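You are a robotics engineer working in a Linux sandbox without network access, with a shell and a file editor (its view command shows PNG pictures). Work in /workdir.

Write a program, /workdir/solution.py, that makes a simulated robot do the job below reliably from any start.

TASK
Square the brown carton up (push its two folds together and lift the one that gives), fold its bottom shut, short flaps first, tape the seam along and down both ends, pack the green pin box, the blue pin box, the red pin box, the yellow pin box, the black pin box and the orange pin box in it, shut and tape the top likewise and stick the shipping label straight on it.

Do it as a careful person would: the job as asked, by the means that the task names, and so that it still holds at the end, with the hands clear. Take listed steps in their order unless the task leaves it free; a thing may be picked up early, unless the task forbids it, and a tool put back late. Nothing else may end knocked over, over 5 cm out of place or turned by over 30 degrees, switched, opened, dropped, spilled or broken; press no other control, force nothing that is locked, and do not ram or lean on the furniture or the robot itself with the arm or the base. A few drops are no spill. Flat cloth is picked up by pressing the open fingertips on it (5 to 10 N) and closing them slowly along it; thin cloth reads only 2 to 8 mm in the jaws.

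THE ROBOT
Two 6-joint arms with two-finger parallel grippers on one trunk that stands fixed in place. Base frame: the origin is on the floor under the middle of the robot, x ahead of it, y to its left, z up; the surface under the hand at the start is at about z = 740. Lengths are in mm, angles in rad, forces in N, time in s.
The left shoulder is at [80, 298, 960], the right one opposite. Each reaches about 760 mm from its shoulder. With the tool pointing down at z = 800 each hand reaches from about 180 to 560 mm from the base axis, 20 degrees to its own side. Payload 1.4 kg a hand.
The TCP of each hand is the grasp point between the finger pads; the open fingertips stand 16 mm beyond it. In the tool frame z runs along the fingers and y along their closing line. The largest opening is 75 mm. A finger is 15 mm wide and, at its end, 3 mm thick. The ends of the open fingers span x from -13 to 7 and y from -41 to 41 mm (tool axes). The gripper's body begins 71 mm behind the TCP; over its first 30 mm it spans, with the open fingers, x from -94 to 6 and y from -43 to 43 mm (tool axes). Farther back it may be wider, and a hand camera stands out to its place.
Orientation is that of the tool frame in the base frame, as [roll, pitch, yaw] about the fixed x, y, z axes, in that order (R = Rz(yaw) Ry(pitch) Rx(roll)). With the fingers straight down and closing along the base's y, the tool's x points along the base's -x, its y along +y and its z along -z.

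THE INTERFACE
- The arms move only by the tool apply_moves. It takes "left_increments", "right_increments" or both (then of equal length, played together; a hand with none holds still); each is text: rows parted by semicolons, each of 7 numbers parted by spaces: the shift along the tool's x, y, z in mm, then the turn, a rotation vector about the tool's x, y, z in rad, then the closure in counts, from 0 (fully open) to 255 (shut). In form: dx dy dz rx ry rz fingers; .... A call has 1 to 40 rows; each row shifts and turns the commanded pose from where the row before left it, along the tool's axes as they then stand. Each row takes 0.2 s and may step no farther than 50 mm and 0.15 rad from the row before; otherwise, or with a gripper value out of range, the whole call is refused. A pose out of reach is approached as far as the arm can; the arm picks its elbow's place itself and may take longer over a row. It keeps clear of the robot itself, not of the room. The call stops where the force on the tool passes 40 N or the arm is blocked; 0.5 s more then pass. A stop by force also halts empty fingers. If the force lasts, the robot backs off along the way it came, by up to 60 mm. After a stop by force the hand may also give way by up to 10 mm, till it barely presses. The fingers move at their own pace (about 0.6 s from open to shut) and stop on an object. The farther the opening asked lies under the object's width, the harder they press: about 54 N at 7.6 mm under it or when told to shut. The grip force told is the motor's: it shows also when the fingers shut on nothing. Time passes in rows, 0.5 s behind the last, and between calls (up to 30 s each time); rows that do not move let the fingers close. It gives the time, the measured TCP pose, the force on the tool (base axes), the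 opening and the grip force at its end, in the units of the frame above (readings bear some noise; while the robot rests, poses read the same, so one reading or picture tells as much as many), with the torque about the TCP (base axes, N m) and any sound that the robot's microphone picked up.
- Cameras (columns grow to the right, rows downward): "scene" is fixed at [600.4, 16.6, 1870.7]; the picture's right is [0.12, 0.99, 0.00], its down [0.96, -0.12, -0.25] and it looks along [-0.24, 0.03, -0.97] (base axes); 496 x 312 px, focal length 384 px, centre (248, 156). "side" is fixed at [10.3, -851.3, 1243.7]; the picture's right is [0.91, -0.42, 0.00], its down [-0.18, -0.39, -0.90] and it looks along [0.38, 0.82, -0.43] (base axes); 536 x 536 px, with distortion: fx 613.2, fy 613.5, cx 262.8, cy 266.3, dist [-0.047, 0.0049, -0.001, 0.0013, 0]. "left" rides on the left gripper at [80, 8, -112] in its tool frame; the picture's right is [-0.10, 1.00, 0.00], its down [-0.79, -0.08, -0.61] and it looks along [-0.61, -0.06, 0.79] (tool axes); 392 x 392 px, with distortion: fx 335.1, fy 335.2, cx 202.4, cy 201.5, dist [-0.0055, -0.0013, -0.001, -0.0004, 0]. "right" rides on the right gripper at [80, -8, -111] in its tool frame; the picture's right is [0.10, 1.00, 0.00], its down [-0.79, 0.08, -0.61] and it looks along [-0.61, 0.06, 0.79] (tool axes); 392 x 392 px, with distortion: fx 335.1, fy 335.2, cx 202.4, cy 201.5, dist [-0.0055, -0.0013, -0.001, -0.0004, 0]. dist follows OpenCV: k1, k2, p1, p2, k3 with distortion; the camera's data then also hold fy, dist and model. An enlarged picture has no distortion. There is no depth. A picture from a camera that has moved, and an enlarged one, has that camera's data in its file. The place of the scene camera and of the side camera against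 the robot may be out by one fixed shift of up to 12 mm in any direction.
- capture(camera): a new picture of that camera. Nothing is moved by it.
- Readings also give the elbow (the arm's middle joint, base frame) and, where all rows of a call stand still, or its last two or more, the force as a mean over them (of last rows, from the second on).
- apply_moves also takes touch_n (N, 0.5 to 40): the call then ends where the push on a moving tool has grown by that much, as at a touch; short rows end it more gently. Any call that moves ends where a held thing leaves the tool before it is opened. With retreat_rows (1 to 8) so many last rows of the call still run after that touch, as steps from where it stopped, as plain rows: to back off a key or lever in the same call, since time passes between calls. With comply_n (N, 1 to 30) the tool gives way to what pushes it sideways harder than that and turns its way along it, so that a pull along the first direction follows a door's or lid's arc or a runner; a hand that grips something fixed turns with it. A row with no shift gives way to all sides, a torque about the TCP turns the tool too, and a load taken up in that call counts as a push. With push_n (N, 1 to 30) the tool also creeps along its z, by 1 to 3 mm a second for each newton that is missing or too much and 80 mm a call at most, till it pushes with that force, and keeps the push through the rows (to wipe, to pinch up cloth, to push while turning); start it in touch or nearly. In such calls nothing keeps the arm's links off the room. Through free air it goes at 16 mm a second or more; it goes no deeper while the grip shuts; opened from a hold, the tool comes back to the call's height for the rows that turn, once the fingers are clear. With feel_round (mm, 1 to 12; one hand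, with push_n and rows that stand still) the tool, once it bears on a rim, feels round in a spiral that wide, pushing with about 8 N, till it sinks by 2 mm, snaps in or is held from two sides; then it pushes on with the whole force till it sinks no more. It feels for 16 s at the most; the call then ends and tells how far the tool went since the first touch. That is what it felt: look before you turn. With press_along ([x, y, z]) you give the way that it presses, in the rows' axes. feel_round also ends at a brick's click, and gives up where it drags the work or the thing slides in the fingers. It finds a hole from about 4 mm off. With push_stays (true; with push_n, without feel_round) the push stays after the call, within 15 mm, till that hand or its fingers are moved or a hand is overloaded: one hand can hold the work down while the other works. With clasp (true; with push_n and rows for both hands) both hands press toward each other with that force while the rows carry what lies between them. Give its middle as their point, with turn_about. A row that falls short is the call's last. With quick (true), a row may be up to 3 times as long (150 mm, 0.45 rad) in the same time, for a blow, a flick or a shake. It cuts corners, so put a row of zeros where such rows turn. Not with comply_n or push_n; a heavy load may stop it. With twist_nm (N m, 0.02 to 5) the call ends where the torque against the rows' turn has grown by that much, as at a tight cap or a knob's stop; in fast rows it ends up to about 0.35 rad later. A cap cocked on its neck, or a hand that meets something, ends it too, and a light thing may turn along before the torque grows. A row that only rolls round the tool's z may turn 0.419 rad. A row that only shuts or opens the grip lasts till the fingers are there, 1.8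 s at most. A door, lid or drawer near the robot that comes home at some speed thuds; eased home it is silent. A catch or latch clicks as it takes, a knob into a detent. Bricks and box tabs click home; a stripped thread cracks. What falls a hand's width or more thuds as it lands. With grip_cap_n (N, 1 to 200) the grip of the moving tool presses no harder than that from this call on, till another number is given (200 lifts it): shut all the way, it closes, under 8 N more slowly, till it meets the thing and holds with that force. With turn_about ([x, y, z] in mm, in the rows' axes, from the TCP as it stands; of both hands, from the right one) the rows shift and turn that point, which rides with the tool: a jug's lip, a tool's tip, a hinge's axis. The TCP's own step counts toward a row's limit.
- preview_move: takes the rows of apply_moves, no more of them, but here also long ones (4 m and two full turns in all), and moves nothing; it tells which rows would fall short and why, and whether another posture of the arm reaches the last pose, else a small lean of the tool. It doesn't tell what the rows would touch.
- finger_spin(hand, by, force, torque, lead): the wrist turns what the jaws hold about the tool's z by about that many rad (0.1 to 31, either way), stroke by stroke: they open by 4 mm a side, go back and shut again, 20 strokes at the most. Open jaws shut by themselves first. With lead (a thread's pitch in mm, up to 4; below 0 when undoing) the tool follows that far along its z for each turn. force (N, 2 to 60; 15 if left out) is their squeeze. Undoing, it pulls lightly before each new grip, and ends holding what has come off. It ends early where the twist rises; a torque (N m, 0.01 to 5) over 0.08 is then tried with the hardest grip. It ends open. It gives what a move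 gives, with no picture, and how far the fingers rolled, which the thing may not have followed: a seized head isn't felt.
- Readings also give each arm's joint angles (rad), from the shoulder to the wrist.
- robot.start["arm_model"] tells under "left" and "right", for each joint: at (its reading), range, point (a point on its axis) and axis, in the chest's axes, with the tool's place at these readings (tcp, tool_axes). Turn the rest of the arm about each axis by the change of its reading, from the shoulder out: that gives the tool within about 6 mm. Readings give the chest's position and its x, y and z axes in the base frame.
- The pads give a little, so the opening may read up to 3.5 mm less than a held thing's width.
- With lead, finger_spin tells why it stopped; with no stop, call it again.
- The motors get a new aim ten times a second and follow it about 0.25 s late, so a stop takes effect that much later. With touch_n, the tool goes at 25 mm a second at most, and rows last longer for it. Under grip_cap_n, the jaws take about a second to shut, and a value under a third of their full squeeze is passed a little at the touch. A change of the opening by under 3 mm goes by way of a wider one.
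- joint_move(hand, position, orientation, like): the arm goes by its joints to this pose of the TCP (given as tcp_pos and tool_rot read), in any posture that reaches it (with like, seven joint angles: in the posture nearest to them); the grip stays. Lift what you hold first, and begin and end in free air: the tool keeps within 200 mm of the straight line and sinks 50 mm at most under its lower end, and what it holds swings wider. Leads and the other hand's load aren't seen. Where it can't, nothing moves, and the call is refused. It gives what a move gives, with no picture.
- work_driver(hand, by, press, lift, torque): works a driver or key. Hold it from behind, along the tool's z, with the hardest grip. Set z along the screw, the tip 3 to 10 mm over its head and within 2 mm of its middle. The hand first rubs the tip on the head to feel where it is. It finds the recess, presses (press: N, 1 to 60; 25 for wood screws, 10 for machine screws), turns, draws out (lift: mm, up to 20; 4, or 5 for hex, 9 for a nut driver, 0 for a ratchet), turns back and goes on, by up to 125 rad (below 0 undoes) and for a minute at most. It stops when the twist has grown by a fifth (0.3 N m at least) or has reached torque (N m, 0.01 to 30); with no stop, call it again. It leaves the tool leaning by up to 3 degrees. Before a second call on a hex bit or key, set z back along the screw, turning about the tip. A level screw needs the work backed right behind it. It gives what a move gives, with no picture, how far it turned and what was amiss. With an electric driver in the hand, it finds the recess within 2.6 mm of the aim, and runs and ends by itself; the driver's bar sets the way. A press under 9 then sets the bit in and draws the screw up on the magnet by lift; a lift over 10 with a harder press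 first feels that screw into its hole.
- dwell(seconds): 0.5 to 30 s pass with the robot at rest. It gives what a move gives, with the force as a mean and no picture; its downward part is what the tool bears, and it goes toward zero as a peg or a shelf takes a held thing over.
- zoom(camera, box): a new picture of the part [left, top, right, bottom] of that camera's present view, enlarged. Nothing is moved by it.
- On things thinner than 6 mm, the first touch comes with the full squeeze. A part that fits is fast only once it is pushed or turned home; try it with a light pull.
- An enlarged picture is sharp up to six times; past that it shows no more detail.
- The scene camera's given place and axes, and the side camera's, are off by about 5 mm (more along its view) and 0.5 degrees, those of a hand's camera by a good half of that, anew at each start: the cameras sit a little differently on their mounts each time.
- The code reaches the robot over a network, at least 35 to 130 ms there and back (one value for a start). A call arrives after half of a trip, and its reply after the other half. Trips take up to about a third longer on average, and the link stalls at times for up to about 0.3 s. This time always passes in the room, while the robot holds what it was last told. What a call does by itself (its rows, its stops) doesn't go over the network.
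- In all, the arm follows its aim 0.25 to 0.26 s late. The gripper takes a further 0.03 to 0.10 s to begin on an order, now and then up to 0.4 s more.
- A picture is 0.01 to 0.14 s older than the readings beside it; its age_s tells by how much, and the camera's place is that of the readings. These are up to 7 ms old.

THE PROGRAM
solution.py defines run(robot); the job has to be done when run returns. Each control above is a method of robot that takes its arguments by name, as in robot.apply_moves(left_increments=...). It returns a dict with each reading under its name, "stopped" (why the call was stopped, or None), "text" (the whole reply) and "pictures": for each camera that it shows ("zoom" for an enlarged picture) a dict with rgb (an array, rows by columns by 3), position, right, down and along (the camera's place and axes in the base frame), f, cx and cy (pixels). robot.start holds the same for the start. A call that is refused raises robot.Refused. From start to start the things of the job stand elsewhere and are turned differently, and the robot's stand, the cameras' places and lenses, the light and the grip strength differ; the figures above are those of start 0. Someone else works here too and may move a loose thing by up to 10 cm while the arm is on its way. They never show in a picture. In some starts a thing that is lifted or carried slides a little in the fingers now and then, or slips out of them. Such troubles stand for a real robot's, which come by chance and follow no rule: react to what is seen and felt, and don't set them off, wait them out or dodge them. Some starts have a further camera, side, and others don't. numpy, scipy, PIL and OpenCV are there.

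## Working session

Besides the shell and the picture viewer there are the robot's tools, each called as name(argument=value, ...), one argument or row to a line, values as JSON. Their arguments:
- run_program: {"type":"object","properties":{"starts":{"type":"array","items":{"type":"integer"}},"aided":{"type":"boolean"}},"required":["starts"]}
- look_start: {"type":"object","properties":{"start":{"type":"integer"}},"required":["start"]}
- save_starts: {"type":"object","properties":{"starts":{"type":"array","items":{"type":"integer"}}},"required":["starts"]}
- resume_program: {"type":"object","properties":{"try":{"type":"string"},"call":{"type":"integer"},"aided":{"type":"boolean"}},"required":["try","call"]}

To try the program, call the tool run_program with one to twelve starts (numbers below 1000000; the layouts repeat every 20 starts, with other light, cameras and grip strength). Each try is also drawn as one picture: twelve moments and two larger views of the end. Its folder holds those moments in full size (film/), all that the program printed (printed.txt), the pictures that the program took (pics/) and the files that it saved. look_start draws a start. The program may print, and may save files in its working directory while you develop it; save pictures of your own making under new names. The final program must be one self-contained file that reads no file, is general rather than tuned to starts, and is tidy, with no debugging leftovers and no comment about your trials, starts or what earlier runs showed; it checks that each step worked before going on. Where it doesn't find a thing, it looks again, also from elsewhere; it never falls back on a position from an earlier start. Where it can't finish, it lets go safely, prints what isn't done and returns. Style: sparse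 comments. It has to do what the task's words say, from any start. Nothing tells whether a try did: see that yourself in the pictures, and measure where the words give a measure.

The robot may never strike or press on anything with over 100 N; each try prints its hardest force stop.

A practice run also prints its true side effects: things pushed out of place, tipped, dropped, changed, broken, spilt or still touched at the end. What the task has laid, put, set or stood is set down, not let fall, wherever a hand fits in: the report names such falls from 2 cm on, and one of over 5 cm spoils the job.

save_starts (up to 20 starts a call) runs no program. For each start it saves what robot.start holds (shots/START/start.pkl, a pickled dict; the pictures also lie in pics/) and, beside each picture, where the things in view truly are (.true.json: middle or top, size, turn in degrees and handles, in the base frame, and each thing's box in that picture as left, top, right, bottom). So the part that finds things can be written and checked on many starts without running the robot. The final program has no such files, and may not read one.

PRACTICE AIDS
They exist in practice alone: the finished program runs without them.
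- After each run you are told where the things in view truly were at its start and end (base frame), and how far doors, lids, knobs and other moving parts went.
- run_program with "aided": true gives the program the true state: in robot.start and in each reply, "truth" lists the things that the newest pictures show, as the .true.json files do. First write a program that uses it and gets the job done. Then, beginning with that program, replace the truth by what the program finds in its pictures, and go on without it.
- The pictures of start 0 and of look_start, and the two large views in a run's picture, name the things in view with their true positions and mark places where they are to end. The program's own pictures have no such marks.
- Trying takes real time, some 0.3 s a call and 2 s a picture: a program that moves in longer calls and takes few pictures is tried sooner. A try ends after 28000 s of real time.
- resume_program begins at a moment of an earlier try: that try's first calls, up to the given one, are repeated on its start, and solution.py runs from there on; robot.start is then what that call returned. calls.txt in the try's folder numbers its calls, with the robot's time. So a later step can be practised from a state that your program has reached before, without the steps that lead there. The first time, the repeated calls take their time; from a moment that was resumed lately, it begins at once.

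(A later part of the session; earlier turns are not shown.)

run_program(
  starts=[1,3,4,5,6,10,12,15,17,18],
  aided=true,
)

```text
start 1: the program ran to its end; ended at 41 s after 30 calls; force stops 0; side effects: none; picture: runs/039_start1/film.png
truly, at the start (base frame, mm): brown carton middle [378.0, 80.0, 742.0], turned -90.0 degrees; pin box middle [650.0, 338.0, 755.0], turned -124.0 degrees; brown carton inside top [336.0, 80.0, 823.0], turned -90.0 degrees; pin box middle [545.0, 404.0, 755.0], turned 3.0 degrees; pin box middle [390.0, 318.0, 755.0], turned 109.0 degrees; pin box middle [310.0, 333.0, 755.0], turned -103.0 degrees; pin box middle [513.0, 264.0, 755.0], turned -161.0 degrees; pin box middle [433.0, 435.0, 755.0], turned -45.0 degrees; shipping label middle [405.0, -471.0, 815.0], turned -82.0 degrees; brown carton back bottom flap middle [289.0, -80.0, 751.0], turned to 0.0 degrees (shut 90.0, open 0.0); brown carton right bottom flap middle [293.0, -110.0, 745.0], turned to -0.0 degrees (shut 90.0, open 0.0); brown carton front bottom flap middle [289.0, 80.0, 742.0], turned to 0.0 degrees (shut 90.0, open 0.0); brown carton back wall middle [378.0, -80.0, 751.0], turned to 178.0 degrees (shut 90.0, open 0.0); brown carton left bottom flap middle [293.0, 110.0, 748.0], turned to 0.0 degrees (shut 90.0, open 0.0); brown carton right wall middle [378.0, -111.0, 745.0], turned to 2.0 degrees (shut 90.0, open 0.0); brown carton left wall middle [378.0, 110.0, 748.0], turned to 2.0 degrees (shut 90.0, open 0.0)
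truly, at the end (base frame, mm): brown carton middle [378.0, 80.0, 742.0], turned -90.0 degrees; pin box middle [650.0, 338.0, 755.0], turned -124.0 degrees; brown carton inside top [336.0, 80.0, 823.0], turned -90.0 degrees; pin box middle [545.0, 404.0, 755.0], turned 3.0 degrees; pin box middle [390.0, 318.0, 755.0], turned 109.0 degrees; pin box middle [310.0, 333.0, 755.0], turned -103.0 degrees; pin box middle [513.0, 264.0, 755.0], turned -161.0 degrees; pin box middle [433.0, 435.0, 755.0], turned -45.0 degrees; shipping label middle [405.0, -471.0, 815.0], turned -82.0 degrees; brown carton left top flap middle [463.0, 110.0, 748.0], turned to 0.0 degrees (shut 90.0, open 0.0); brown carton left wall middle [378.0, 110.0, 748.0], turned to 2.0 degrees (shut 90.0, open 0.0); brown carton front top flap middle [467.0, 80.0, 742.0], turned to 0.0 degrees (shut 90.0, open 0.0); brown carton left bottom flap middle [293.0, 110.0, 748.0], turned to 0.0 degrees (shut 90.0, open 0.0); brown carton front bottom flap middle [289.0, 80.0, 742.0], turned to 0.0 degrees (shut 90.0, open 0.0); carton leaflet middle [659.0, 1.0, 885.0], turned -91.0 degrees; brown carton back top flap middle [467.0, -80.0, 751.0], turned to 0.0 degrees (shut 90.0, open 0.0)
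truly, parts that move: brown carton back bottom flap turns from 90 (shut) to 0 (open) degrees: 0 at the start, 0 to 0 on the way, 0 at the end; brown carton right bottom flap turns from 90 (shut) to 0 (open) degrees: -0 at the start, -0 to -0 on the way, -0 at the end; brown carton front bottom flap turns from 90 (shut) to 0 (open) degrees: 0 at the start, 0 to 0 on the way, 0 at the end; brown carton back wall turns from 90 (shut) to 0 (open) degrees: 178 at the start, 178 to 178 on the way, 178 at the end; brown carton left bottom flap turns from 90 (shut) to 0 (open) degrees: 0 at the start, 0 to 0 on the way, 0 at the end; brown carton right wall turns from 90 (shut) to 0 (open) degrees: 2 at the start, 2 to 2 on the way, 2 at the end; brown carton left wall turns from 90 (shut) to 0 (open) degrees: 2 at the start, 2 to 2 on the way, 2 at the end; brown carton left top flap turns from 90 (shut) to 0 (open) degrees: 0 at the start, 0 to 0 on the way, 0 at the end

start 3: the program ran to its end; ended at 41 s after 30 calls; force stops 0; side effects: none; picture: runs/039_start3/film.png
truly, at the start (base frame, mm): brown carton middle [375.0, 85.0, 742.0], turned -90.0 degrees; pin box middle [326.0, 305.0, 755.0], turned 16.0 degrees; brown carton inside top [333.0, 85.0, 823.0], turned -90.0 degrees; pin box middle [276.0, 470.0, 755.0], turned 135.0 degrees; pin box middle [512.0, 443.0, 755.0], turned -129.0 degrees; pin box middle [420.0, 339.0, 755.0], turned -84.0 degrees; pin box middle [534.0, 323.0, 755.0], turned 176.0 degrees; pin box middle [473.0, 244.0, 755.0], turned 148.0 degrees; shipping label middle [375.0, -445.0, 815.0], turned -90.0 degrees; brown carton back bottom flap middle [286.0, -75.0, 751.0], turned to 0.0 degrees (shut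 90.0, open 0.0); brown carton front bottom flap middle [286.0, 85.0, 742.0], turned to 0.0 degrees (shut 90.0, open 0.0); brown carton left bottom flap middle [290.0, 115.0, 748.0], turned to 0.0 degrees (shut 90.0, open 0.0); brown carton back wall middle [375.0, -75.0, 751.0], turned to 178.0 degrees (shut 90.0, open 0.0); brown carton left wall middle [375.0, 115.0, 748.0], turned to 2.0 degrees (shut 90.0, open 0.0); brown carton back top flap middle [464.0, -75.0, 751.0], turned to 0.0 degrees (shut 90.0, open 0.0); brown carton front top flap middle [464.0, 85.0, 742.0], turned to 0.0 degrees (shut 90.0, open 0.0)
truly, at the end (base frame, mm): brown carton middle [375.0, 85.0, 742.0], turned -90.0 degrees; pin box middle [326.0, 305.0, 755.0], turned 16.0 degrees; brown carton inside top [333.0, 85.0, 823.0], turned -90.0 degrees; pin box middle [276.0, 470.0, 755.0], turned 135.0 degrees; pin box middle [512.0, 443.0, 755.0], turned -129.0 degrees; pin box middle [420.0, 339.0, 755.0], turned -84.0 degrees; pin box middle [534.0, 323.0, 755.0], turned 176.0 degrees; pin box middle [473.0, 244.0, 755.0], turned 148.0 degrees; shipping label middle [375.0, -445.0, 815.0], turned -90.0 degrees; brown carton left top flap middle [460.0, 115.0, 748.0], turned to 0.0 degrees (shut 90.0, open 0.0); brown carton left wall middle [375.0, 115.0, 748.0], turned to 2.0 degrees (shut 90.0, open 0.0); brown carton front top flap middle [464.0, 85.0, 742.0], turned to 0.0 degrees (shut 90.0, open 0.0); carton leaflet middle [621.0, 25.0, 885.0], turned -90.0 degrees; brown carton left bottom flap middle [290.0, 115.0, 748.0], turned to 0.0 degrees (shut 90.0, open 0.0); brown carton front bottom flap middle [286.0, 85.0, 742.0], turned to 0.0 degrees (shut 90.0, open 0.0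); brown carton back top flap middle [464.0, -75.0, 751.0], turned to 0.0 degrees (shut 90.0, open 0.0)
truly, parts that move: brown carton back bottom flap turns from 90 (shut) to 0 (open) degrees: 0 at the start, 0 to 0 on the way, 0 at the end; brown carton front bottom flap turns from 90 (shut) to 0 (open) degrees: 0 at the start, 0 to 0 on the way, 0 at the end; brown carton left bottom flap turns from 90 (shut) to 0 (open) degrees: 0 at the start, 0 to 0 on the way, 0 at the end; brown carton back wall turns from 90 (shut) to 0 (open) degrees: 178 at the start, 178 to 178 on the way, 178 at the end; brown carton left wall turns from 90 (shut) to 0 (open) degrees: 2 at the start, 2 to 2 on the way, 2 at the end; brown carton back top flap turns from 90 (shut) to 0 (open) degrees: 0 at the start, 0 to 0 on the way, 0 at the end; brown carton front top flap turns from 90 (shut) to 0 (open) degrees: 0 at the start, 0 to 0 on the way, 0 at the end; brown carton left top flap turns from 90 (shut) to 0 (open) degrees: 0 at the start, 0 to 0 on the way, 0 at the end

start 4: the program ran to its end; ended at 42 s after 30 calls; force stops 0; side effects: none; picture: runs/039_start4/film.png
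truly, at the start (base frame, mm): brown carton middle [304.0, -27.0, 742.0], turned -82.0 degrees; pin box middle [208.0, 188.0, 755.0], turned 95.0 degrees; brown carton inside top [262.0, -33.0, 823.0], turned -82.0 degrees; pin box middle [288.0, 354.0, 755.0], turned 60.0 degrees; pin box middle [316.0, 188.0, 755.0], turned 138.0 degrees; pin box middle [529.0, 258.0, 755.0], turned -24.0 degrees; pin box middle [435.0, 200.0, 755.0], turned -101.0 degrees; pin box middle [562.0, 366.0, 755.0], turned -151.0 degrees; shipping label middle [413.0, -562.0, 815.0], turned -109.0 degrees; brown carton left wall middle [300.0, 3.0, 748.0], turned to 2.0 degrees (shut 90.0, open 0.0); brown carton left bottom flap middle [215.0, -9.0, 748.0], turned to 0.0 degrees (shut 90.0, open 0.0); brown carton front bottom flap middle [216.0, -39.0, 742.0], turned to 0.0 degrees (shut 90.0, open 0.0); brown carton left top flap middle [384.0, 14.0, 748.0], turned to 0.0 degrees (shut 90.0, open 0.0); brown carton front top flap middle [392.0, -15.0, 742.0], turned to 0.0 degrees (shut 90.0, open 0.0); brown carton back wall middle [326.0, -185.0, 751.0], turned to 178.0 degrees (shut 90.0, open 0.0); brown carton back bottom flap middle [238.0, -198.0, 751.0], turned to 0.0 degrees (shut 90.0, open 0.0)
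truly, at the end (base frame, mm): brown carton middle [304.0, -27.0, 742.0], turned -82.0 degrees; pin box middle [208.0, 188.0, 755.0], turned 95.0 degrees; brown carton inside top [262.0, -33.0, 823.0], turned -82.0 degrees; pin box middle [288.0, 354.0, 755.0], turned 60.0 degrees; pin box middle [316.0, 188.0, 755.0], turned 138.0 degrees; pin box middle [529.0, 258.0, 755.0], turned -24.0 degrees; pin box middle [435.0, 200.0, 755.0], turned -101.0 degrees; pin box middle [562.0, 366.0, 755.0], turned -151.0 degrees; shipping label middle [413.0, -562.0, 815.0], turned -109.0 degrees; carton leaflet middle [547.0, -75.0, 885.0], turned -93.0 degrees; brown carton left top flap middle [384.0, 14.0, 748.0], turned to 0.0 degrees (shut 90.0, open 0.0); brown carton front top flap middle [392.0, -15.0, 742.0], turned to 0.0 degrees (shut 90.0, open 0.0); brown carton back top flap middle [414.0, -173.0, 751.0], turned to 0.0 degrees (shut 90.0, open 0.0); brown carton left wall middle [300.0, 3.0, 748.0], turned to 2.0 degrees (shut 90.0, open 0.0); brown carton right top flap middle [414.0, -204.0, 745.0], turned to -0.0 degrees (shut 90.0, open 0.0); brown carton back wall middle [326.0, -185.0, 751.0], turned to 178.0 degrees (shut 90.0, open 0.0)
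truly, parts that move: brown carton left wall turns from 90 (shut) to 0 (open) degrees: 2 at the start, 2 to 2 on the way, 2 at the end; brown carton left bottom flap turns from 90 (shut) to 0 (open) degrees: 0 at the start, 0 to 0 on the way, 0 at the end; brown carton front bottom flap turns from 90 (shut) to 0 (open) degrees: 0 at the start, 0 to 0 on the way, 0 at the end; brown carton left top flap turns from 90 (shut) to 0 (open) degrees: 0 at the start, 0 to 0 on the way, 0 at the end; brown carton front top flap turns from 90 (shut) to 0 (open) degrees: 0 at the start, 0 to 0 on the way, 0 at the end; brown carton back wall turns from 90 (shut) to 0 (open) degrees: 178 at the start, 178 to 178 on the way, 178 at the end; brown carton back bottom flap turns from 90 (shut) to 0 (open) degrees: 0 at the start, 0 to 0 on the way, 0 at the end; brown carton right bottom flap turns from 90 (shut) to 0 (open) degrees: -0 at the start, -0 to -0 on the way, -0 at the end

start 5: the program ran to its end; ended at 42 s after 30 calls; force stops 0; side effects: none; picture: runs/039_start5/film.png
truly, at the start (base frame, mm): brown carton middle [375.0, 85.0, 742.0], turned -90.0 degrees; pin box middle [485.0, 466.0, 755.0], turned 18.0 degrees; brown carton inside top [333.0, 85.0, 823.0], turned -90.0 degrees; pin box middle [252.0, 391.0, 755.0], turned -11.0 degrees; pin box middle [270.0, 489.0, 755.0], turned 87.0 degrees; pin box middle [386.0, 443.0, 755.0], turned 118.0 degrees; pin box middle [549.0, 364.0, 755.0], turned -82.0 degrees; pin box middle [466.0, 275.0, 755.0], turned -149.0 degrees; shipping label middle [375.0, -445.0, 815.0], turned -90.0 degrees; brown carton back bottom flap middle [286.0, -75.0, 751.0], turned to 0.0 degrees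 (shut 90.0, open 0.0); brown carton front bottom flap middle [286.0, 85.0, 742.0], turned to 0.0 degrees (shut 90.0, open 0.0); brown carton left bottom flap middle [290.0, 115.0, 748.0], turned to 0.0 degrees (shut 90.0, open 0.0); brown carton back wall middle [375.0, -75.0, 751.0], turned to 178.0 degrees (shut 90.0, open 0.0); brown carton left wall middle [375.0, 115.0, 748.0], turned to 2.0 degrees (shut 90.0, open 0.0); brown carton back top flap middle [464.0, -75.0, 751.0], turned to 0.0 degrees (shut 90.0, open 0.0); brown carton front top flap middle [464.0, 85.0, 742.0], turned to 0.0 degrees (shut 90.0, open 0.0)
truly, at the end (base frame, mm): brown carton middle [375.0, 85.0, 742.0], turned -90.0 degrees; pin box middle [485.0, 466.0, 755.0], turned 18.0 degrees; brown carton inside top [333.0, 85.0, 823.0], turned -90.0 degrees; pin box middle [252.0, 391.0, 755.0], turned -11.0 degrees; pin box middle [270.0, 489.0, 755.0], turned 87.0 degrees; pin box middle [386.0, 443.0, 755.0], turned 118.0 degrees; pin box middle [549.0, 364.0, 755.0], turned -82.0 degrees; pin box middle [466.0, 275.0, 755.0], turned -149.0 degrees; shipping label middle [375.0, -445.0, 815.0], turned -90.0 degrees; brown carton left top flap middle [460.0, 115.0, 748.0], turned to 0.0 degrees (shut 90.0, open 0.0); brown carton left wall middle [375.0, 115.0, 748.0], turned to 2.0 degrees (shut 90.0, open 0.0); brown carton front top flap middle [464.0, 85.0, 742.0], turned to 0.0 degrees (shut 90.0, open 0.0); carton leaflet middle [621.0, 25.0, 885.0], turned -90.0 degrees; brown carton left bottom flap middle [290.0, 115.0, 748.0], turned to 0.0 degrees (shut 90.0, open 0.0); brown carton front bottom flap middle [286.0, 85.0, 742.0], turned to 0.0 degrees (shut 90.0, open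 0.0); brown carton back top flap middle [464.0, -75.0, 751.0], turned to 0.0 degrees (shut 90.0, open 0.0)
truly, parts that move: brown carton back bottom flap turns from 90 (shut) to 0 (open) degrees: 0 at the start, 0 to 0 on the way, 0 at the end; brown carton front bottom flap turns from 90 (shut) to 0 (open) degrees: 0 at the start, 0 to 0 on the way, 0 at the end; brown carton left bottom flap turns from 90 (shut) to 0 (open) degrees: 0 at the start, 0 to 0 on the way, 0 at the end; brown carton back wall turns from 90 (shut) to 0 (open) degrees: 178 at the start, 178 to 178 on the way, 178 at the end; brown carton left wall turns from 90 (shut) to 0 (open) degrees: 2 at the start, 2 to 2 on the way, 2 at the end; brown carton back top flap turns from 90 (shut) to 0 (open) degrees: 0 at the start, 0 to 0 on the way, 0 at the end; brown carton front top flap turns from 90 (shut) to 0 (open) degrees: 0 at the start, 0 to 0 on the way, 0 at the end; brown carton left top flap turns from 90 (shut) to 0 (open) degrees: 0 at the start, 0 to 0 on the way, 0 at the end

start 6: the program ran to its end; ended at 39 s after 30 calls; force stops 0; side effects: none; picture: runs/039_start6/film.png
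truly, at the start (base frame, mm): brown carton middle [339.0, -93.0, 742.0], turned -90.0 degrees; pin box middle [318.0, 136.0, 755.0], turned 20.0 degrees; brown carton inside top [297.0, -93.0, 823.0], turned -90.0 degrees; pin box middle [225.0, 219.0, 755.0], turned -111.0 degrees; pin box middle [309.0, 316.0, 755.0], turned -179.0 degrees; pin box middle [521.0, 259.0, 755.0], turned 89.0 degrees; pin box middle [466.0, 135.0, 755.0], turned -159.0 degrees; pin box middle [334.0, 217.0, 755.0], turned 4.0 degrees; shipping label middle [307.0, -613.0, 815.0], turned -69.0 degrees; brown carton left bottom flap middle [255.0, -63.0, 748.0], turned to 0.0 degrees (shut 90.0, open 0.0); brown carton front bottom flap middle [251.0, -93.0, 742.0], turned to 0.0 degrees (shut 90.0, open 0.0); brown carton left wall middle [340.0, -63.0, 748.0], turned to 2.0 degrees (shut 90.0, open 0.0); brown carton left top flap middle [424.0, -63.0, 748.0], turned to 0.0 degrees (shut 90.0, open 0.0); brown carton front top flap middle [428.0, -94.0, 742.0], turned to 0.0 degrees (shut 90.0, open 0.0); brown carton back bottom flap middle [250.0, -253.0, 751.0], turned to 0.0 degrees (shut 90.0, open 0.0); brown carton back wall middle [339.0, -253.0, 751.0], turned to 178.0 degrees (shut 90.0, open 0.0)
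truly, at the end (base frame, mm): brown carton middle [339.0, -93.0, 742.0], turned -90.0 degrees; pin box middle [318.0, 136.0, 755.0], turned 20.0 degrees; brown carton inside top [297.0, -93.0, 823.0], turned -90.0 degrees; pin box middle [225.0, 219.0, 755.0], turned -111.0 degrees; pin box middle [309.0, 316.0, 755.0], turned -179.0 degrees; pin box middle [521.0, 259.0, 755.0], turned 89.0 degrees; pin box middle [466.0, 135.0, 755.0], turned -159.0 degrees; pin box middle [334.0, 217.0, 755.0], turned 4.0 degrees; shipping label middle [307.0, -613.0, 815.0], turned -69.0 degrees; carton leaflet middle [562.0, -139.0, 885.0], turned -91.0 degrees; brown carton front top flap middle [428.0, -94.0, 742.0], turned to 0.0 degrees (shut 90.0, open 0.0); brown carton left top flap middle [424.0, -63.0, 748.0], turned to 0.0 degrees (shut 90.0, open 0.0); brown carton back top flap middle [427.0, -254.0, 751.0], turned to 0.0 degrees (shut 90.0, open 0.0); brown carton left wall middle [340.0, -63.0, 748.0], turned to 2.0 degrees (shut 90.0, open 0.0); brown carton back wall middle [339.0, -253.0, 751.0], turned to 178.0 degrees (shut 90.0, open 0.0); brown carton right wall middle [338.0, -283.0, 745.0], turned to 2.0 degrees (shut 90.0, open 0.0)
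truly, parts that move: brown carton left bottom flap turns from 90 (shut) to 0 (open) degrees: 0 at the start, 0 to 0 on the way, 0 at the end; brown carton front bottom flap turns from 90 (shut) to 0 (open) degrees: 0 at the start, 0 to 0 on the way, 0 at the end; brown carton left wall turns from 90 (shut) to 0 (open) degrees: 2 at the start, 2 to 2 on the way, 2 at the end; brown carton left top flap turns from 90 (shut) to 0 (open) degrees: 0 at the start, 0 to 0 on the way, 0 at the end; brown carton front top flap turns from 90 (shut) to 0 (open) degrees: 0 at the start, 0 to 0 on the way, 0 at the end; brown carton back bottom flap turns from 90 (shut) to 0 (open) degrees: 0 at the start, 0 to 0 on the way, 0 at the end; brown carton back wall turns from 90 (shut) to 0 (open) degrees: 178 at the start, 178 to 178 on the way, 178 at the end; brown carton right bottom flap turns from 90 (shut) to 0 (open) degrees: -0 at the start, -0 to -0 on the way, -0 at the end

start 10: the program ran to its end; ended at 39 s after 30 calls; force stops 0; side effects: none; picture: runs/039_start10/film.png
truly, at the start (base frame, mm): pin box middle [309.0, 196.0, 755.0], turned -140.0 degrees; brown carton inside top [215.0, -90.0, 823.0], turned -91.0 degrees; pin box middle [227.0, 318.0, 755.0], turned -71.0 degrees; pin box middle [266.0, 92.0, 755.0], turned 180.0 degrees; pin box middle [320.0, 297.0, 755.0], turned -46.0 degrees; pin box middle [427.0, 37.0, 755.0], turned 91.0 degrees; pin box middle [519.0, 273.0, 755.0], turned 84.0 degrees; shipping label middle [354.0, -628.0, 815.0], turned -90.0 degrees; brown carton left wall middle [257.0, -60.0, 748.0], turned to 2.0 degrees (shut 90.0, open 0.0); brown carton left bottom flap middle [172.0, -59.0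, 748.0], turned to 0.0 degrees (shut 90.0, open 0.0); brown carton left top flap middle [342.0, -62.0, 748.0], turned to 0.0 degrees (shut 90.0, open 0.0); brown carton front top flap middle [346.0, -92.0, 742.0], turned to 0.0 degrees (shut 90.0, open 0.0); brown carton back wall middle [254.0, -250.0, 751.0], turned to 178.0 degrees (shut 90.0, open 0.0); brown carton back bottom flap middle [165.0, -249.0, 751.0], turned to 0.0 degrees (shut 90.0, open 0.0); brown carton back top flap middle [343.0, -252.0, 751.0], turned to 0.0 degrees (shut 90.0, open 0.0); brown carton right wall middle [254.0, -281.0, 745.0], turned to 2.0 degrees (shut 90.0, open 0.0)
truly, at the end (base frame, mm): pin box middle [309.0, 196.0, 755.0], turned -140.0 degrees; brown carton inside top [215.0, -90.0, 823.0], turned -91.0 degrees; pin box middle [227.0, 318.0, 755.0], turned -71.0 degrees; pin box middle [266.0, 92.0, 755.0], turned 180.0 degrees; pin box middle [320.0, 297.0, 755.0], turned -46.0 degrees; pin box middle [427.0, 37.0, 755.0], turned 91.0 degrees; pin box middle [519.0, 273.0, 755.0], turned 84.0 degrees; shipping label middle [354.0, -628.0, 815.0], turned -90.0 degrees; carton leaflet middle [561.0, -98.0, 885.0], turned -91.0 degrees; brown carton front top flap middle [346.0, -92.0, 742.0], turned to 0.0 degrees (shut 90.0, open 0.0); brown carton left top flap middle [342.0, -62.0, 748.0], turned to 0.0 degrees (shut 90.0, open 0.0); brown carton back top flap middle [343.0, -252.0, 751.0], turned to 0.0 degrees (shut 90.0, open 0.0); brown carton right top flap middle [339.0, -282.0, 745.0], turned to -0.0 degrees (shut 90.0, open 0.0); brown carton left wall middle [257.0, -60.0, 748.0], turned to 2.0 degrees (shut 90.0, open 0.0); brown carton back wall middle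 [254.0, -250.0, 751.0], turned to 178.0 degrees (shut 90.0, open 0.0); brown carton right wall middle [254.0, -281.0, 745.0], turned to 2.0 degrees (shut 90.0, open 0.0)
truly, parts that move: brown carton left wall turns from 90 (shut) to 0 (open) degrees: 2 at the start, 2 to 2 on the way, 2 at the end; brown carton left bottom flap turns from 90 (shut) to 0 (open) degrees: 0 at the start, 0 to 0 on the way, 0 at the end; brown carton left top flap turns from 90 (shut) to 0 (open) degrees: 0 at the start, 0 to 0 on the way, 0 at the end; brown carton front top flap turns from 90 (shut) to 0 (open) degrees: 0 at the start, 0 to 0 on the way, 0 at the end; brown carton back wall turns from 90 (shut) to 0 (open) degrees: 178 at the start, 178 to 178 on the way, 178 at the end; brown carton back bottom flap turns from 90 (shut) to 0 (open) degrees: 0 at the start, 0 to 0 on the way, 0 at the end; brown carton back top flap turns from 90 (shut) to 0 (open) degrees: 0 at the start, 0 to 0 on the way, 0 at the end; brown carton right wall turns from 90 (shut) to 0 (open) degrees: 2 at the start, 2 to 2 on the way, 2 at the end

start 12: the program ran to its end; ended at 43 s after 30 calls; force stops 0; side effects: none; picture: runs/039_start12/film.png
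truly, at the start (base frame, mm): brown carton middle [329.0, 134.0, 742.0], turned -94.0 degrees; pin box middle [259.0, 349.0, 755.0], turned -42.0 degrees; brown carton inside top [287.0, 137.0, 823.0], turned -94.0 degrees; pin box middle [303.0, 535.0, 755.0], turned -102.0 degrees; pin box middle [368.0, 302.0, 755.0], turned -172.0 degrees; pin box middle [379.0, 430.0, 755.0], turned 80.0 degrees; pin box middle [482.0, 370.0, 755.0], turned -17.0 degrees; pin box middle [530.0, 520.0, 755.0], turned -52.0 degrees; shipping label middle [376.0, -434.0, 815.0], turned -70.0 degrees; brown carton back bottom flap middle [230.0, -20.0, 751.0], turned to 0.0 degrees (shut 90.0, open 0.0); brown carton back wall middle [319.0, -25.0, 751.0], turned to 178.0 degrees (shut 90.0, open 0.0); brown carton front bottom flap middle [240.0, 140.0, 742.0], turned to 0.0 degrees (shut 90.0, open 0.0); brown carton left bottom flap middle [246.0, 169.0, 748.0], turned to 0.0 degrees (shut 90.0, open 0.0); brown carton left wall middle [331.0, 164.0, 748.0], turned to 2.0 degrees (shut 90.0, open 0.0); brown carton back top flap middle [407.0, -31.0, 751.0], turned to 0.0 degrees (shut 90.0, open 0.0); brown carton front top flap middle [417.0, 129.0, 742.0], turned to 0.0 degrees (shut 90.0, open 0.0)
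truly, at the end (base frame, mm): brown carton middle [329.0, 134.0, 742.0], turned -94.0 degrees; pin box middle [259.0, 349.0, 755.0], turned -42.0 degrees; brown carton inside top [287.0, 137.0, 823.0], turned -94.0 degrees; pin box middle [303.0, 535.0, 755.0], turned -102.0 degrees; pin box middle [368.0, 302.0, 755.0], turned -172.0 degrees; pin box middle [379.0, 430.0, 755.0], turned 80.0 degrees; pin box middle [482.0, 370.0, 755.0], turned -17.0 degrees; pin box middle [530.0, 520.0, 755.0], turned -52.0 degrees; shipping label middle [376.0, -434.0, 815.0], turned -70.0 degrees; brown carton left top flap middle [415.0, 159.0, 748.0], turned to 0.0 degrees (shut 90.0, open 0.0); carton leaflet middle [613.0, 85.0, 885.0], turned -92.0 degrees; brown carton front top flap middle [417.0, 129.0, 742.0], turned to 0.0 degrees (shut 90.0, open 0.0); brown carton left wall middle [331.0, 164.0, 748.0], turned to 2.0 degrees (shut 90.0, open 0.0); brown carton left bottom flap middle [246.0, 169.0, 748.0], turned to 0.0 degrees (shut 90.0, open 0.0); red tape gun middle [375.0, -212.0, 769.0], turned 2.0 degrees; brown carton front bottom flap middle [240.0, 140.0, 742.0], turned to 0.0 degrees (shut 90.0, open 0.0)
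truly, parts that move: brown carton back bottom flap turns from 90 (shut) to 0 (open) degrees: 0 at the start, 0 to 0 on the way, 0 at the end; brown carton back wall turns from 90 (shut) to 0 (open) degrees: 178 at the start, 178 to 178 on the way, 178 at the end; brown carton front bottom flap turns from 90 (shut) to 0 (open) degrees: 0 at the start, 0 to 0 on the way, 0 at the end; brown carton left bottom flap turns from 90 (shut) to 0 (open) degrees: 0 at the start, 0 to 0 on the way, 0 at the end; brown carton left wall turns from 90 (shut) to 0 (open) degrees: 2 at the start, 2 to 2 on the way, 2 at the end; brown carton back top flap turns from 90 (shut) to 0 (open) degrees: 0 at the start, 0 to 0 on the way, 0 at the end; brown carton front top flap turns from 90 (shut) to 0 (open) degrees: 0 at the start, 0 to 0 on the way, 0 at the end; brown carton left top flap turns from 90 (shut) to 0 (open) degrees: 0 at the start, 0 to 0 on the way, 0 at the end

start 15: the program ran to its end; ended at 39 s after 30 calls; force stops 0; side effects: none; picture: runs/039_start15/film.png
truly, at the start (base frame, mm): brown carton middle [321.0, -110.0, 742.0], turned -84.0 degrees; pin box middle [270.0, 356.0, 755.0], turned -1.0 degrees; brown carton inside top [279.0, -114.0, 823.0], turned -84.0 degrees; pin box middle [215.0, 266.0, 755.0], turned 0.0 degrees; pin box middle [366.0, 126.0, 755.0], turned -8.0 degrees; pin box middle [257.0, 178.0, 755.0], turned -174.0 degrees; pin box middle [545.0, 169.0, 755.0], turned 96.0 degrees; pin box middle [399.0, 295.0, 755.0], turned 83.0 degrees; shipping label middle [383.0, -643.0, 815.0], turned -77.0 degrees; brown carton left bottom flap middle [233.0, -89.0, 748.0], turned to 0.0 degrees (shut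 90.0, open 0.0); brown carton left wall middle [318.0, -80.0, 748.0], turned to 2.0 degrees (shut 90.0, open 0.0); brown carton front bottom flap middle [233.0, -120.0, 742.0], turned to 0.0 degrees (shut 90.0, open 0.0); brown carton left top flap middle [402.0, -70.0, 748.0], turned to 0.0 degrees (shut 90.0, open 0.0); brown carton front top flap middle [409.0, -100.0, 742.0], turned to 0.0 degrees (shut 90.0, open 0.0); brown carton back bottom flap middle [250.0, -278.0, 751.0], turned to 0.0 degrees (shut 90.0, open 0.0); brown carton back wall middle [339.0, -269.0, 751.0], turned to 178.0 degrees (shut 90.0, open 0.0)
truly, at the end (base frame, mm): brown carton middle [321.0, -110.0, 742.0], turned -84.0 degrees; pin box middle [270.0, 356.0, 755.0], turned -1.0 degrees; brown carton inside top [279.0, -114.0, 823.0], turned -84.0 degrees; pin box middle [215.0, 266.0, 755.0], turned 0.0 degrees; pin box middle [366.0, 126.0, 755.0], turned -8.0 degrees; pin box middle [257.0, 178.0, 755.0], turned -174.0 degrees; pin box middle [545.0, 169.0, 755.0], turned 96.0 degrees; pin box middle [399.0, 295.0, 755.0], turned 83.0 degrees; shipping label middle [383.0, -643.0, 815.0], turned -77.0 degrees; carton leaflet middle [564.0, -116.0, 885.0], turned -91.0 degrees; brown carton front top flap middle [409.0, -100.0, 742.0], turned to 0.0 degrees (shut 90.0, open 0.0); brown carton left top flap middle [402.0, -70.0, 748.0], turned to 0.0 degrees (shut 90.0, open 0.0); brown carton back top flap middle [427.0, -259.0, 751.0], turned to 0.0 degrees (shut 90.0, open 0.0); brown carton right top flap middle [426.0, -289.0, 745.0], turned to -0.0 degrees (shut 90.0, open 0.0); brown carton left wall middle [318.0, -80.0, 748.0], turned to 2.0 degrees (shut 90.0, open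 0.0); brown carton back wall middle [339.0, -269.0, 751.0], turned to 178.0 degrees (shut 90.0, open 0.0)
truly, parts that move: brown carton left bottom flap turns from 90 (shut) to 0 (open) degrees: 0 at the start, 0 to 0 on the way, 0 at the end; brown carton left wall turns from 90 (shut) to 0 (open) degrees: 2 at the start, 2 to 2 on the way, 2 at the end; brown carton front bottom flap turns from 90 (shut) to 0 (open) degrees: 0 at the start, 0 to 0 on the way, 0 at the end; brown carton left top flap turns from 90 (shut) to 0 (open) degrees: 0 at the start, 0 to 0 on the way, 0 at the end; brown carton front top flap turns from 90 (shut) to 0 (open) degrees: 0 at the start, 0 to 0 on the way, 0 at the end; brown carton back bottom flap turns from 90 (shut) to 0 (open) degrees: 0 at the start, 0 to 0 on the way, 0 at the end; brown carton back wall turns from 90 (shut) to 0 (open) degrees: 178 at the start, 178 to 178 on the way, 178 at the end; brown carton right bottom flap turns from 90 (shut) to 0 (open) degrees: -0 at the start, -0 to -0 on the way, -0 at the end

start 17: the program ran to its end; ended at 41 s after 30 calls; force stops 0; side effects: none; picture: runs/039_start17/film.png
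truly, at the start (base frame, mm): pin box middle [384.0, 397.0, 755.0], turned -110.0 degrees; brown carton inside top [433.0, 35.0, 823.0], turned -90.0 degrees; pin box middle [500.0, 363.0, 755.0], turned 173.0 degrees; pin box middle [514.0, 260.0, 755.0], turned -16.0 degrees; pin box middle [482.0, 434.0, 755.0], turned -168.0 degrees; pin box middle [636.0, 250.0, 755.0], turned 83.0 degrees; pin box middle [616.0, 351.0, 755.0], turned 25.0 degrees; shipping label middle [475.0, -495.0, 815.0], turned -90.0 degrees; brown carton front bottom flap middle [386.0, 35.0, 742.0], turned to 0.0 degrees (shut 90.0, open 0.0); brown carton left bottom flap middle [390.0, 65.0, 748.0], turned to 0.0 degrees (shut 90.0, open 0.0); brown carton back bottom flap middle [386.0, -125.0, 751.0], turned to 0.0 degrees (shut 90.0, open 0.0); brown carton right bottom flap middle [390.0, -155.0, 745.0], turned to -0.0 degrees (shut 90.0, open 0.0); brown carton left wall middle [475.0, 65.0, 748.0], turned to 2.0 degrees (shut 90.0, open 0.0); brown carton back wall middle [475.0, -125.0, 751.0], turned to 178.0 degrees (shut 90.0, open 0.0); brown carton right wall middle [475.0, -155.0, 745.0], turned to 2.0 degrees (shut 90.0, open 0.0); brown carton left top flap middle [560.0, 65.0, 748.0], turned to 0.0 degrees (shut 90.0, open 0.0)
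truly, at the end (base frame, mm): pin box middle [384.0, 397.0, 755.0], turned -110.0 degrees; brown carton inside top [433.0, 35.0, 823.0], turned -90.0 degrees; pin box middle [500.0, 363.0, 755.0], turned 173.0 degrees; pin box middle [514.0, 260.0, 755.0], turned -16.0 degrees; pin box middle [482.0, 434.0, 755.0], turned -168.0 degrees; pin box middle [636.0, 250.0, 755.0], turned 83.0 degrees; pin box middle [616.0, 351.0, 755.0], turned 25.0 degrees; shipping label middle [475.0, -495.0, 815.0], turned -90.0 degrees; brown carton left wall middle [475.0, 65.0, 748.0], turned to 2.0 degrees (shut 90.0, open 0.0); brown carton left bottom flap middle [390.0, 65.0, 748.0], turned to 0.0 degrees (shut 90.0, open 0.0); brown carton left top flap middle [560.0, 65.0, 748.0], turned to 0.0 degrees (shut 90.0, open 0.0); brown carton front bottom flap middle [386.0, 35.0, 742.0], turned to 0.0 degrees (shut 90.0, open 0.0); brown carton front top flap middle [564.0, 35.0, 742.0], turned to 0.0 degrees (shut 90.0, open 0.0); brown carton back wall middle [475.0, -125.0, 751.0], turned to 178.0 degrees (shut 90.0, open 0.0); brown carton right wall middle [475.0, -155.0, 745.0], turned to 2.0 degrees (shut 90.0, open 0.0); brown carton back bottom flap middle [386.0, -125.0, 751.0], turned to 0.0 degrees (shut 90.0, open 0.0)
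truly, parts that move: brown carton front bottom flap turns from 90 (shut) to 0 (open) degrees: 0 at the start, 0 to 0 on the way, 0 at the end; brown carton left bottom flap turns from 90 (shut) to 0 (open) degrees: 0 at the start, 0 to 0 on the way, 0 at the end; brown carton back bottom flap turns from 90 (shut) to 0 (open) degrees: 0 at the start, 0 to 0 on the way, 0 at the end; brown carton right bottom flap turns from 90 (shut) to 0 (open) degrees: -0 at the start, -0 to -0 on the way, -0 at the end; brown carton left wall turns from 90 (shut) to 0 (open) degrees: 2 at the start, 2 to 2 on the way, 2 at the end; brown carton back wall turns from 90 (shut) to 0 (open) degrees: 178 at the start, 178 to 178 on the way, 178 at the end; brown carton right wall turns from 90 (shut) to 0 (open) degrees: 2 at the start, 2 to 2 on the way, 2 at the end; brown carton left top flap turns from 90 (shut) to 0 (open) degrees: 0 at the start, 0 to 0 on the way, 0 at the end

start 18: the program ran to its end; ended at 43 s after 30 calls; force stops 0; side effects: none; picture: runs/039_start18/film.png
truly, at the start (base frame, mm): brown carton middle [333.0, -2.0, 742.0], turned -82.0 degrees; pin box middle [403.0, 298.0, 755.0], turned 89.0 degrees; brown carton inside top [291.0, -9.0, 823.0], turned -82.0 degrees; pin box middle [320.0, 313.0, 755.0], turned 94.0 degrees; pin box middle [349.0, 167.0, 755.0], turned 89.0 degrees; pin box middle [649.0, 244.0, 755.0], turned -137.0 degrees; pin box middle [534.0, 225.0, 755.0], turned 160.0 degrees; pin box middle [504.0, 388.0, 755.0], turned 53.0 degrees; shipping label middle [375.0, -577.0, 815.0], turned -106.0 degrees; brown carton left bottom flap middle [245.0, 15.0, 748.0], turned to 0.0 degrees (shut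 90.0, open 0.0); brown carton front bottom flap middle [245.0, -15.0, 742.0], turned to 0.0 degrees (shut 90.0, open 0.0); brown carton left wall middle [329.0, 27.0, 748.0], turned to 2.0 degrees (shut 90.0, open 0.0); brown carton back bottom flap middle [268.0, -174.0, 751.0], turned to 0.0 degrees (shut 90.0, open 0.0); brown carton back wall middle [356.0, -161.0, 751.0], turned to 178.0 degrees (shut 90.0, open 0.0); brown carton right bottom flap middle [277.0, -203.0, 745.0], turned to -0.0 degrees (shut 90.0, open 0.0); brown carton left top flap middle [413.0, 40.0, 748.0], turned to 0.0 degrees (shut 90.0, open 0.0)
truly, at the end (base frame, mm): brown carton middle [333.0, -2.0, 742.0], turned -82.0 degrees; pin box middle [403.0, 298.0, 755.0], turned 89.0 degrees; brown carton inside top [291.0, -9.0, 823.0], turned -82.0 degrees; pin box middle [320.0, 313.0, 755.0], turned 94.0 degrees; pin box middle [349.0, 167.0, 755.0], turned 89.0 degrees; pin box middle [649.0, 244.0, 755.0], turned -137.0 degrees; pin box middle [534.0, 225.0, 755.0], turned 160.0 degrees; pin box middle [504.0, 388.0, 755.0], turned 53.0 degrees; shipping label middle [375.0, -577.0, 815.0], turned -106.0 degrees; brown carton left top flap middle [413.0, 40.0, 748.0], turned to 0.0 degrees (shut 90.0, open 0.0); brown carton front top flap middle [421.0, 11.0, 742.0], turned to 0.0 degrees (shut 90.0, open 0.0); brown carton left wall middle [329.0, 27.0, 748.0], turned to 2.0 degrees (shut 90.0, open 0.0); carton leaflet middle [666.0, -82.0, 885.0], turned -88.0 degrees; brown carton back top flap middle [444.0, -148.0, 751.0], turned to 0.0 degrees (shut 90.0, open 0.0); brown carton right top flap middle [445.0, -178.0, 745.0], turned to -0.0 degrees (shut 90.0, open 0.0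); brown carton back wall middle [356.0, -161.0, 751.0], turned to 178.0 degrees (shut 90.0, open 0.0)
truly, parts that move: brown carton left bottom flap turns from 90 (shut) to 0 (open) degrees: 0 at the start, 0 to 0 on the way, 0 at the end; brown carton front bottom flap turns from 90 (shut) to 0 (open) degrees: 0 at the start, 0 to 0 on the way, 0 at the end; brown carton left wall turns from 90 (shut) to 0 (open) degrees: 2 at the start, 2 to 2 on the way, 2 at the end; brown carton back bottom flap turns from 90 (shut) to 0 (open) degrees: 0 at the start, 0 to 0 on the way, 0 at the end; brown carton back wall turns from 90 (shut) to 0 (open) degrees: 178 at the start, 178 to 178 on the way, 178 at the end; brown carton right bottom flap turns from 90 (shut) to 0 (open) degrees: -0 at the start, -0 to -0 on the way, -0 at the end; brown carton left top flap turns from 90 (shut) to 0 (open) degrees: 0 at the start, 0 to 0 on the way, 0 at the end; brown carton front top flap turns from 90 (shut) to 0 (open) degrees: 0 at the start, 0 to 0 on the way, 0 at the end
```

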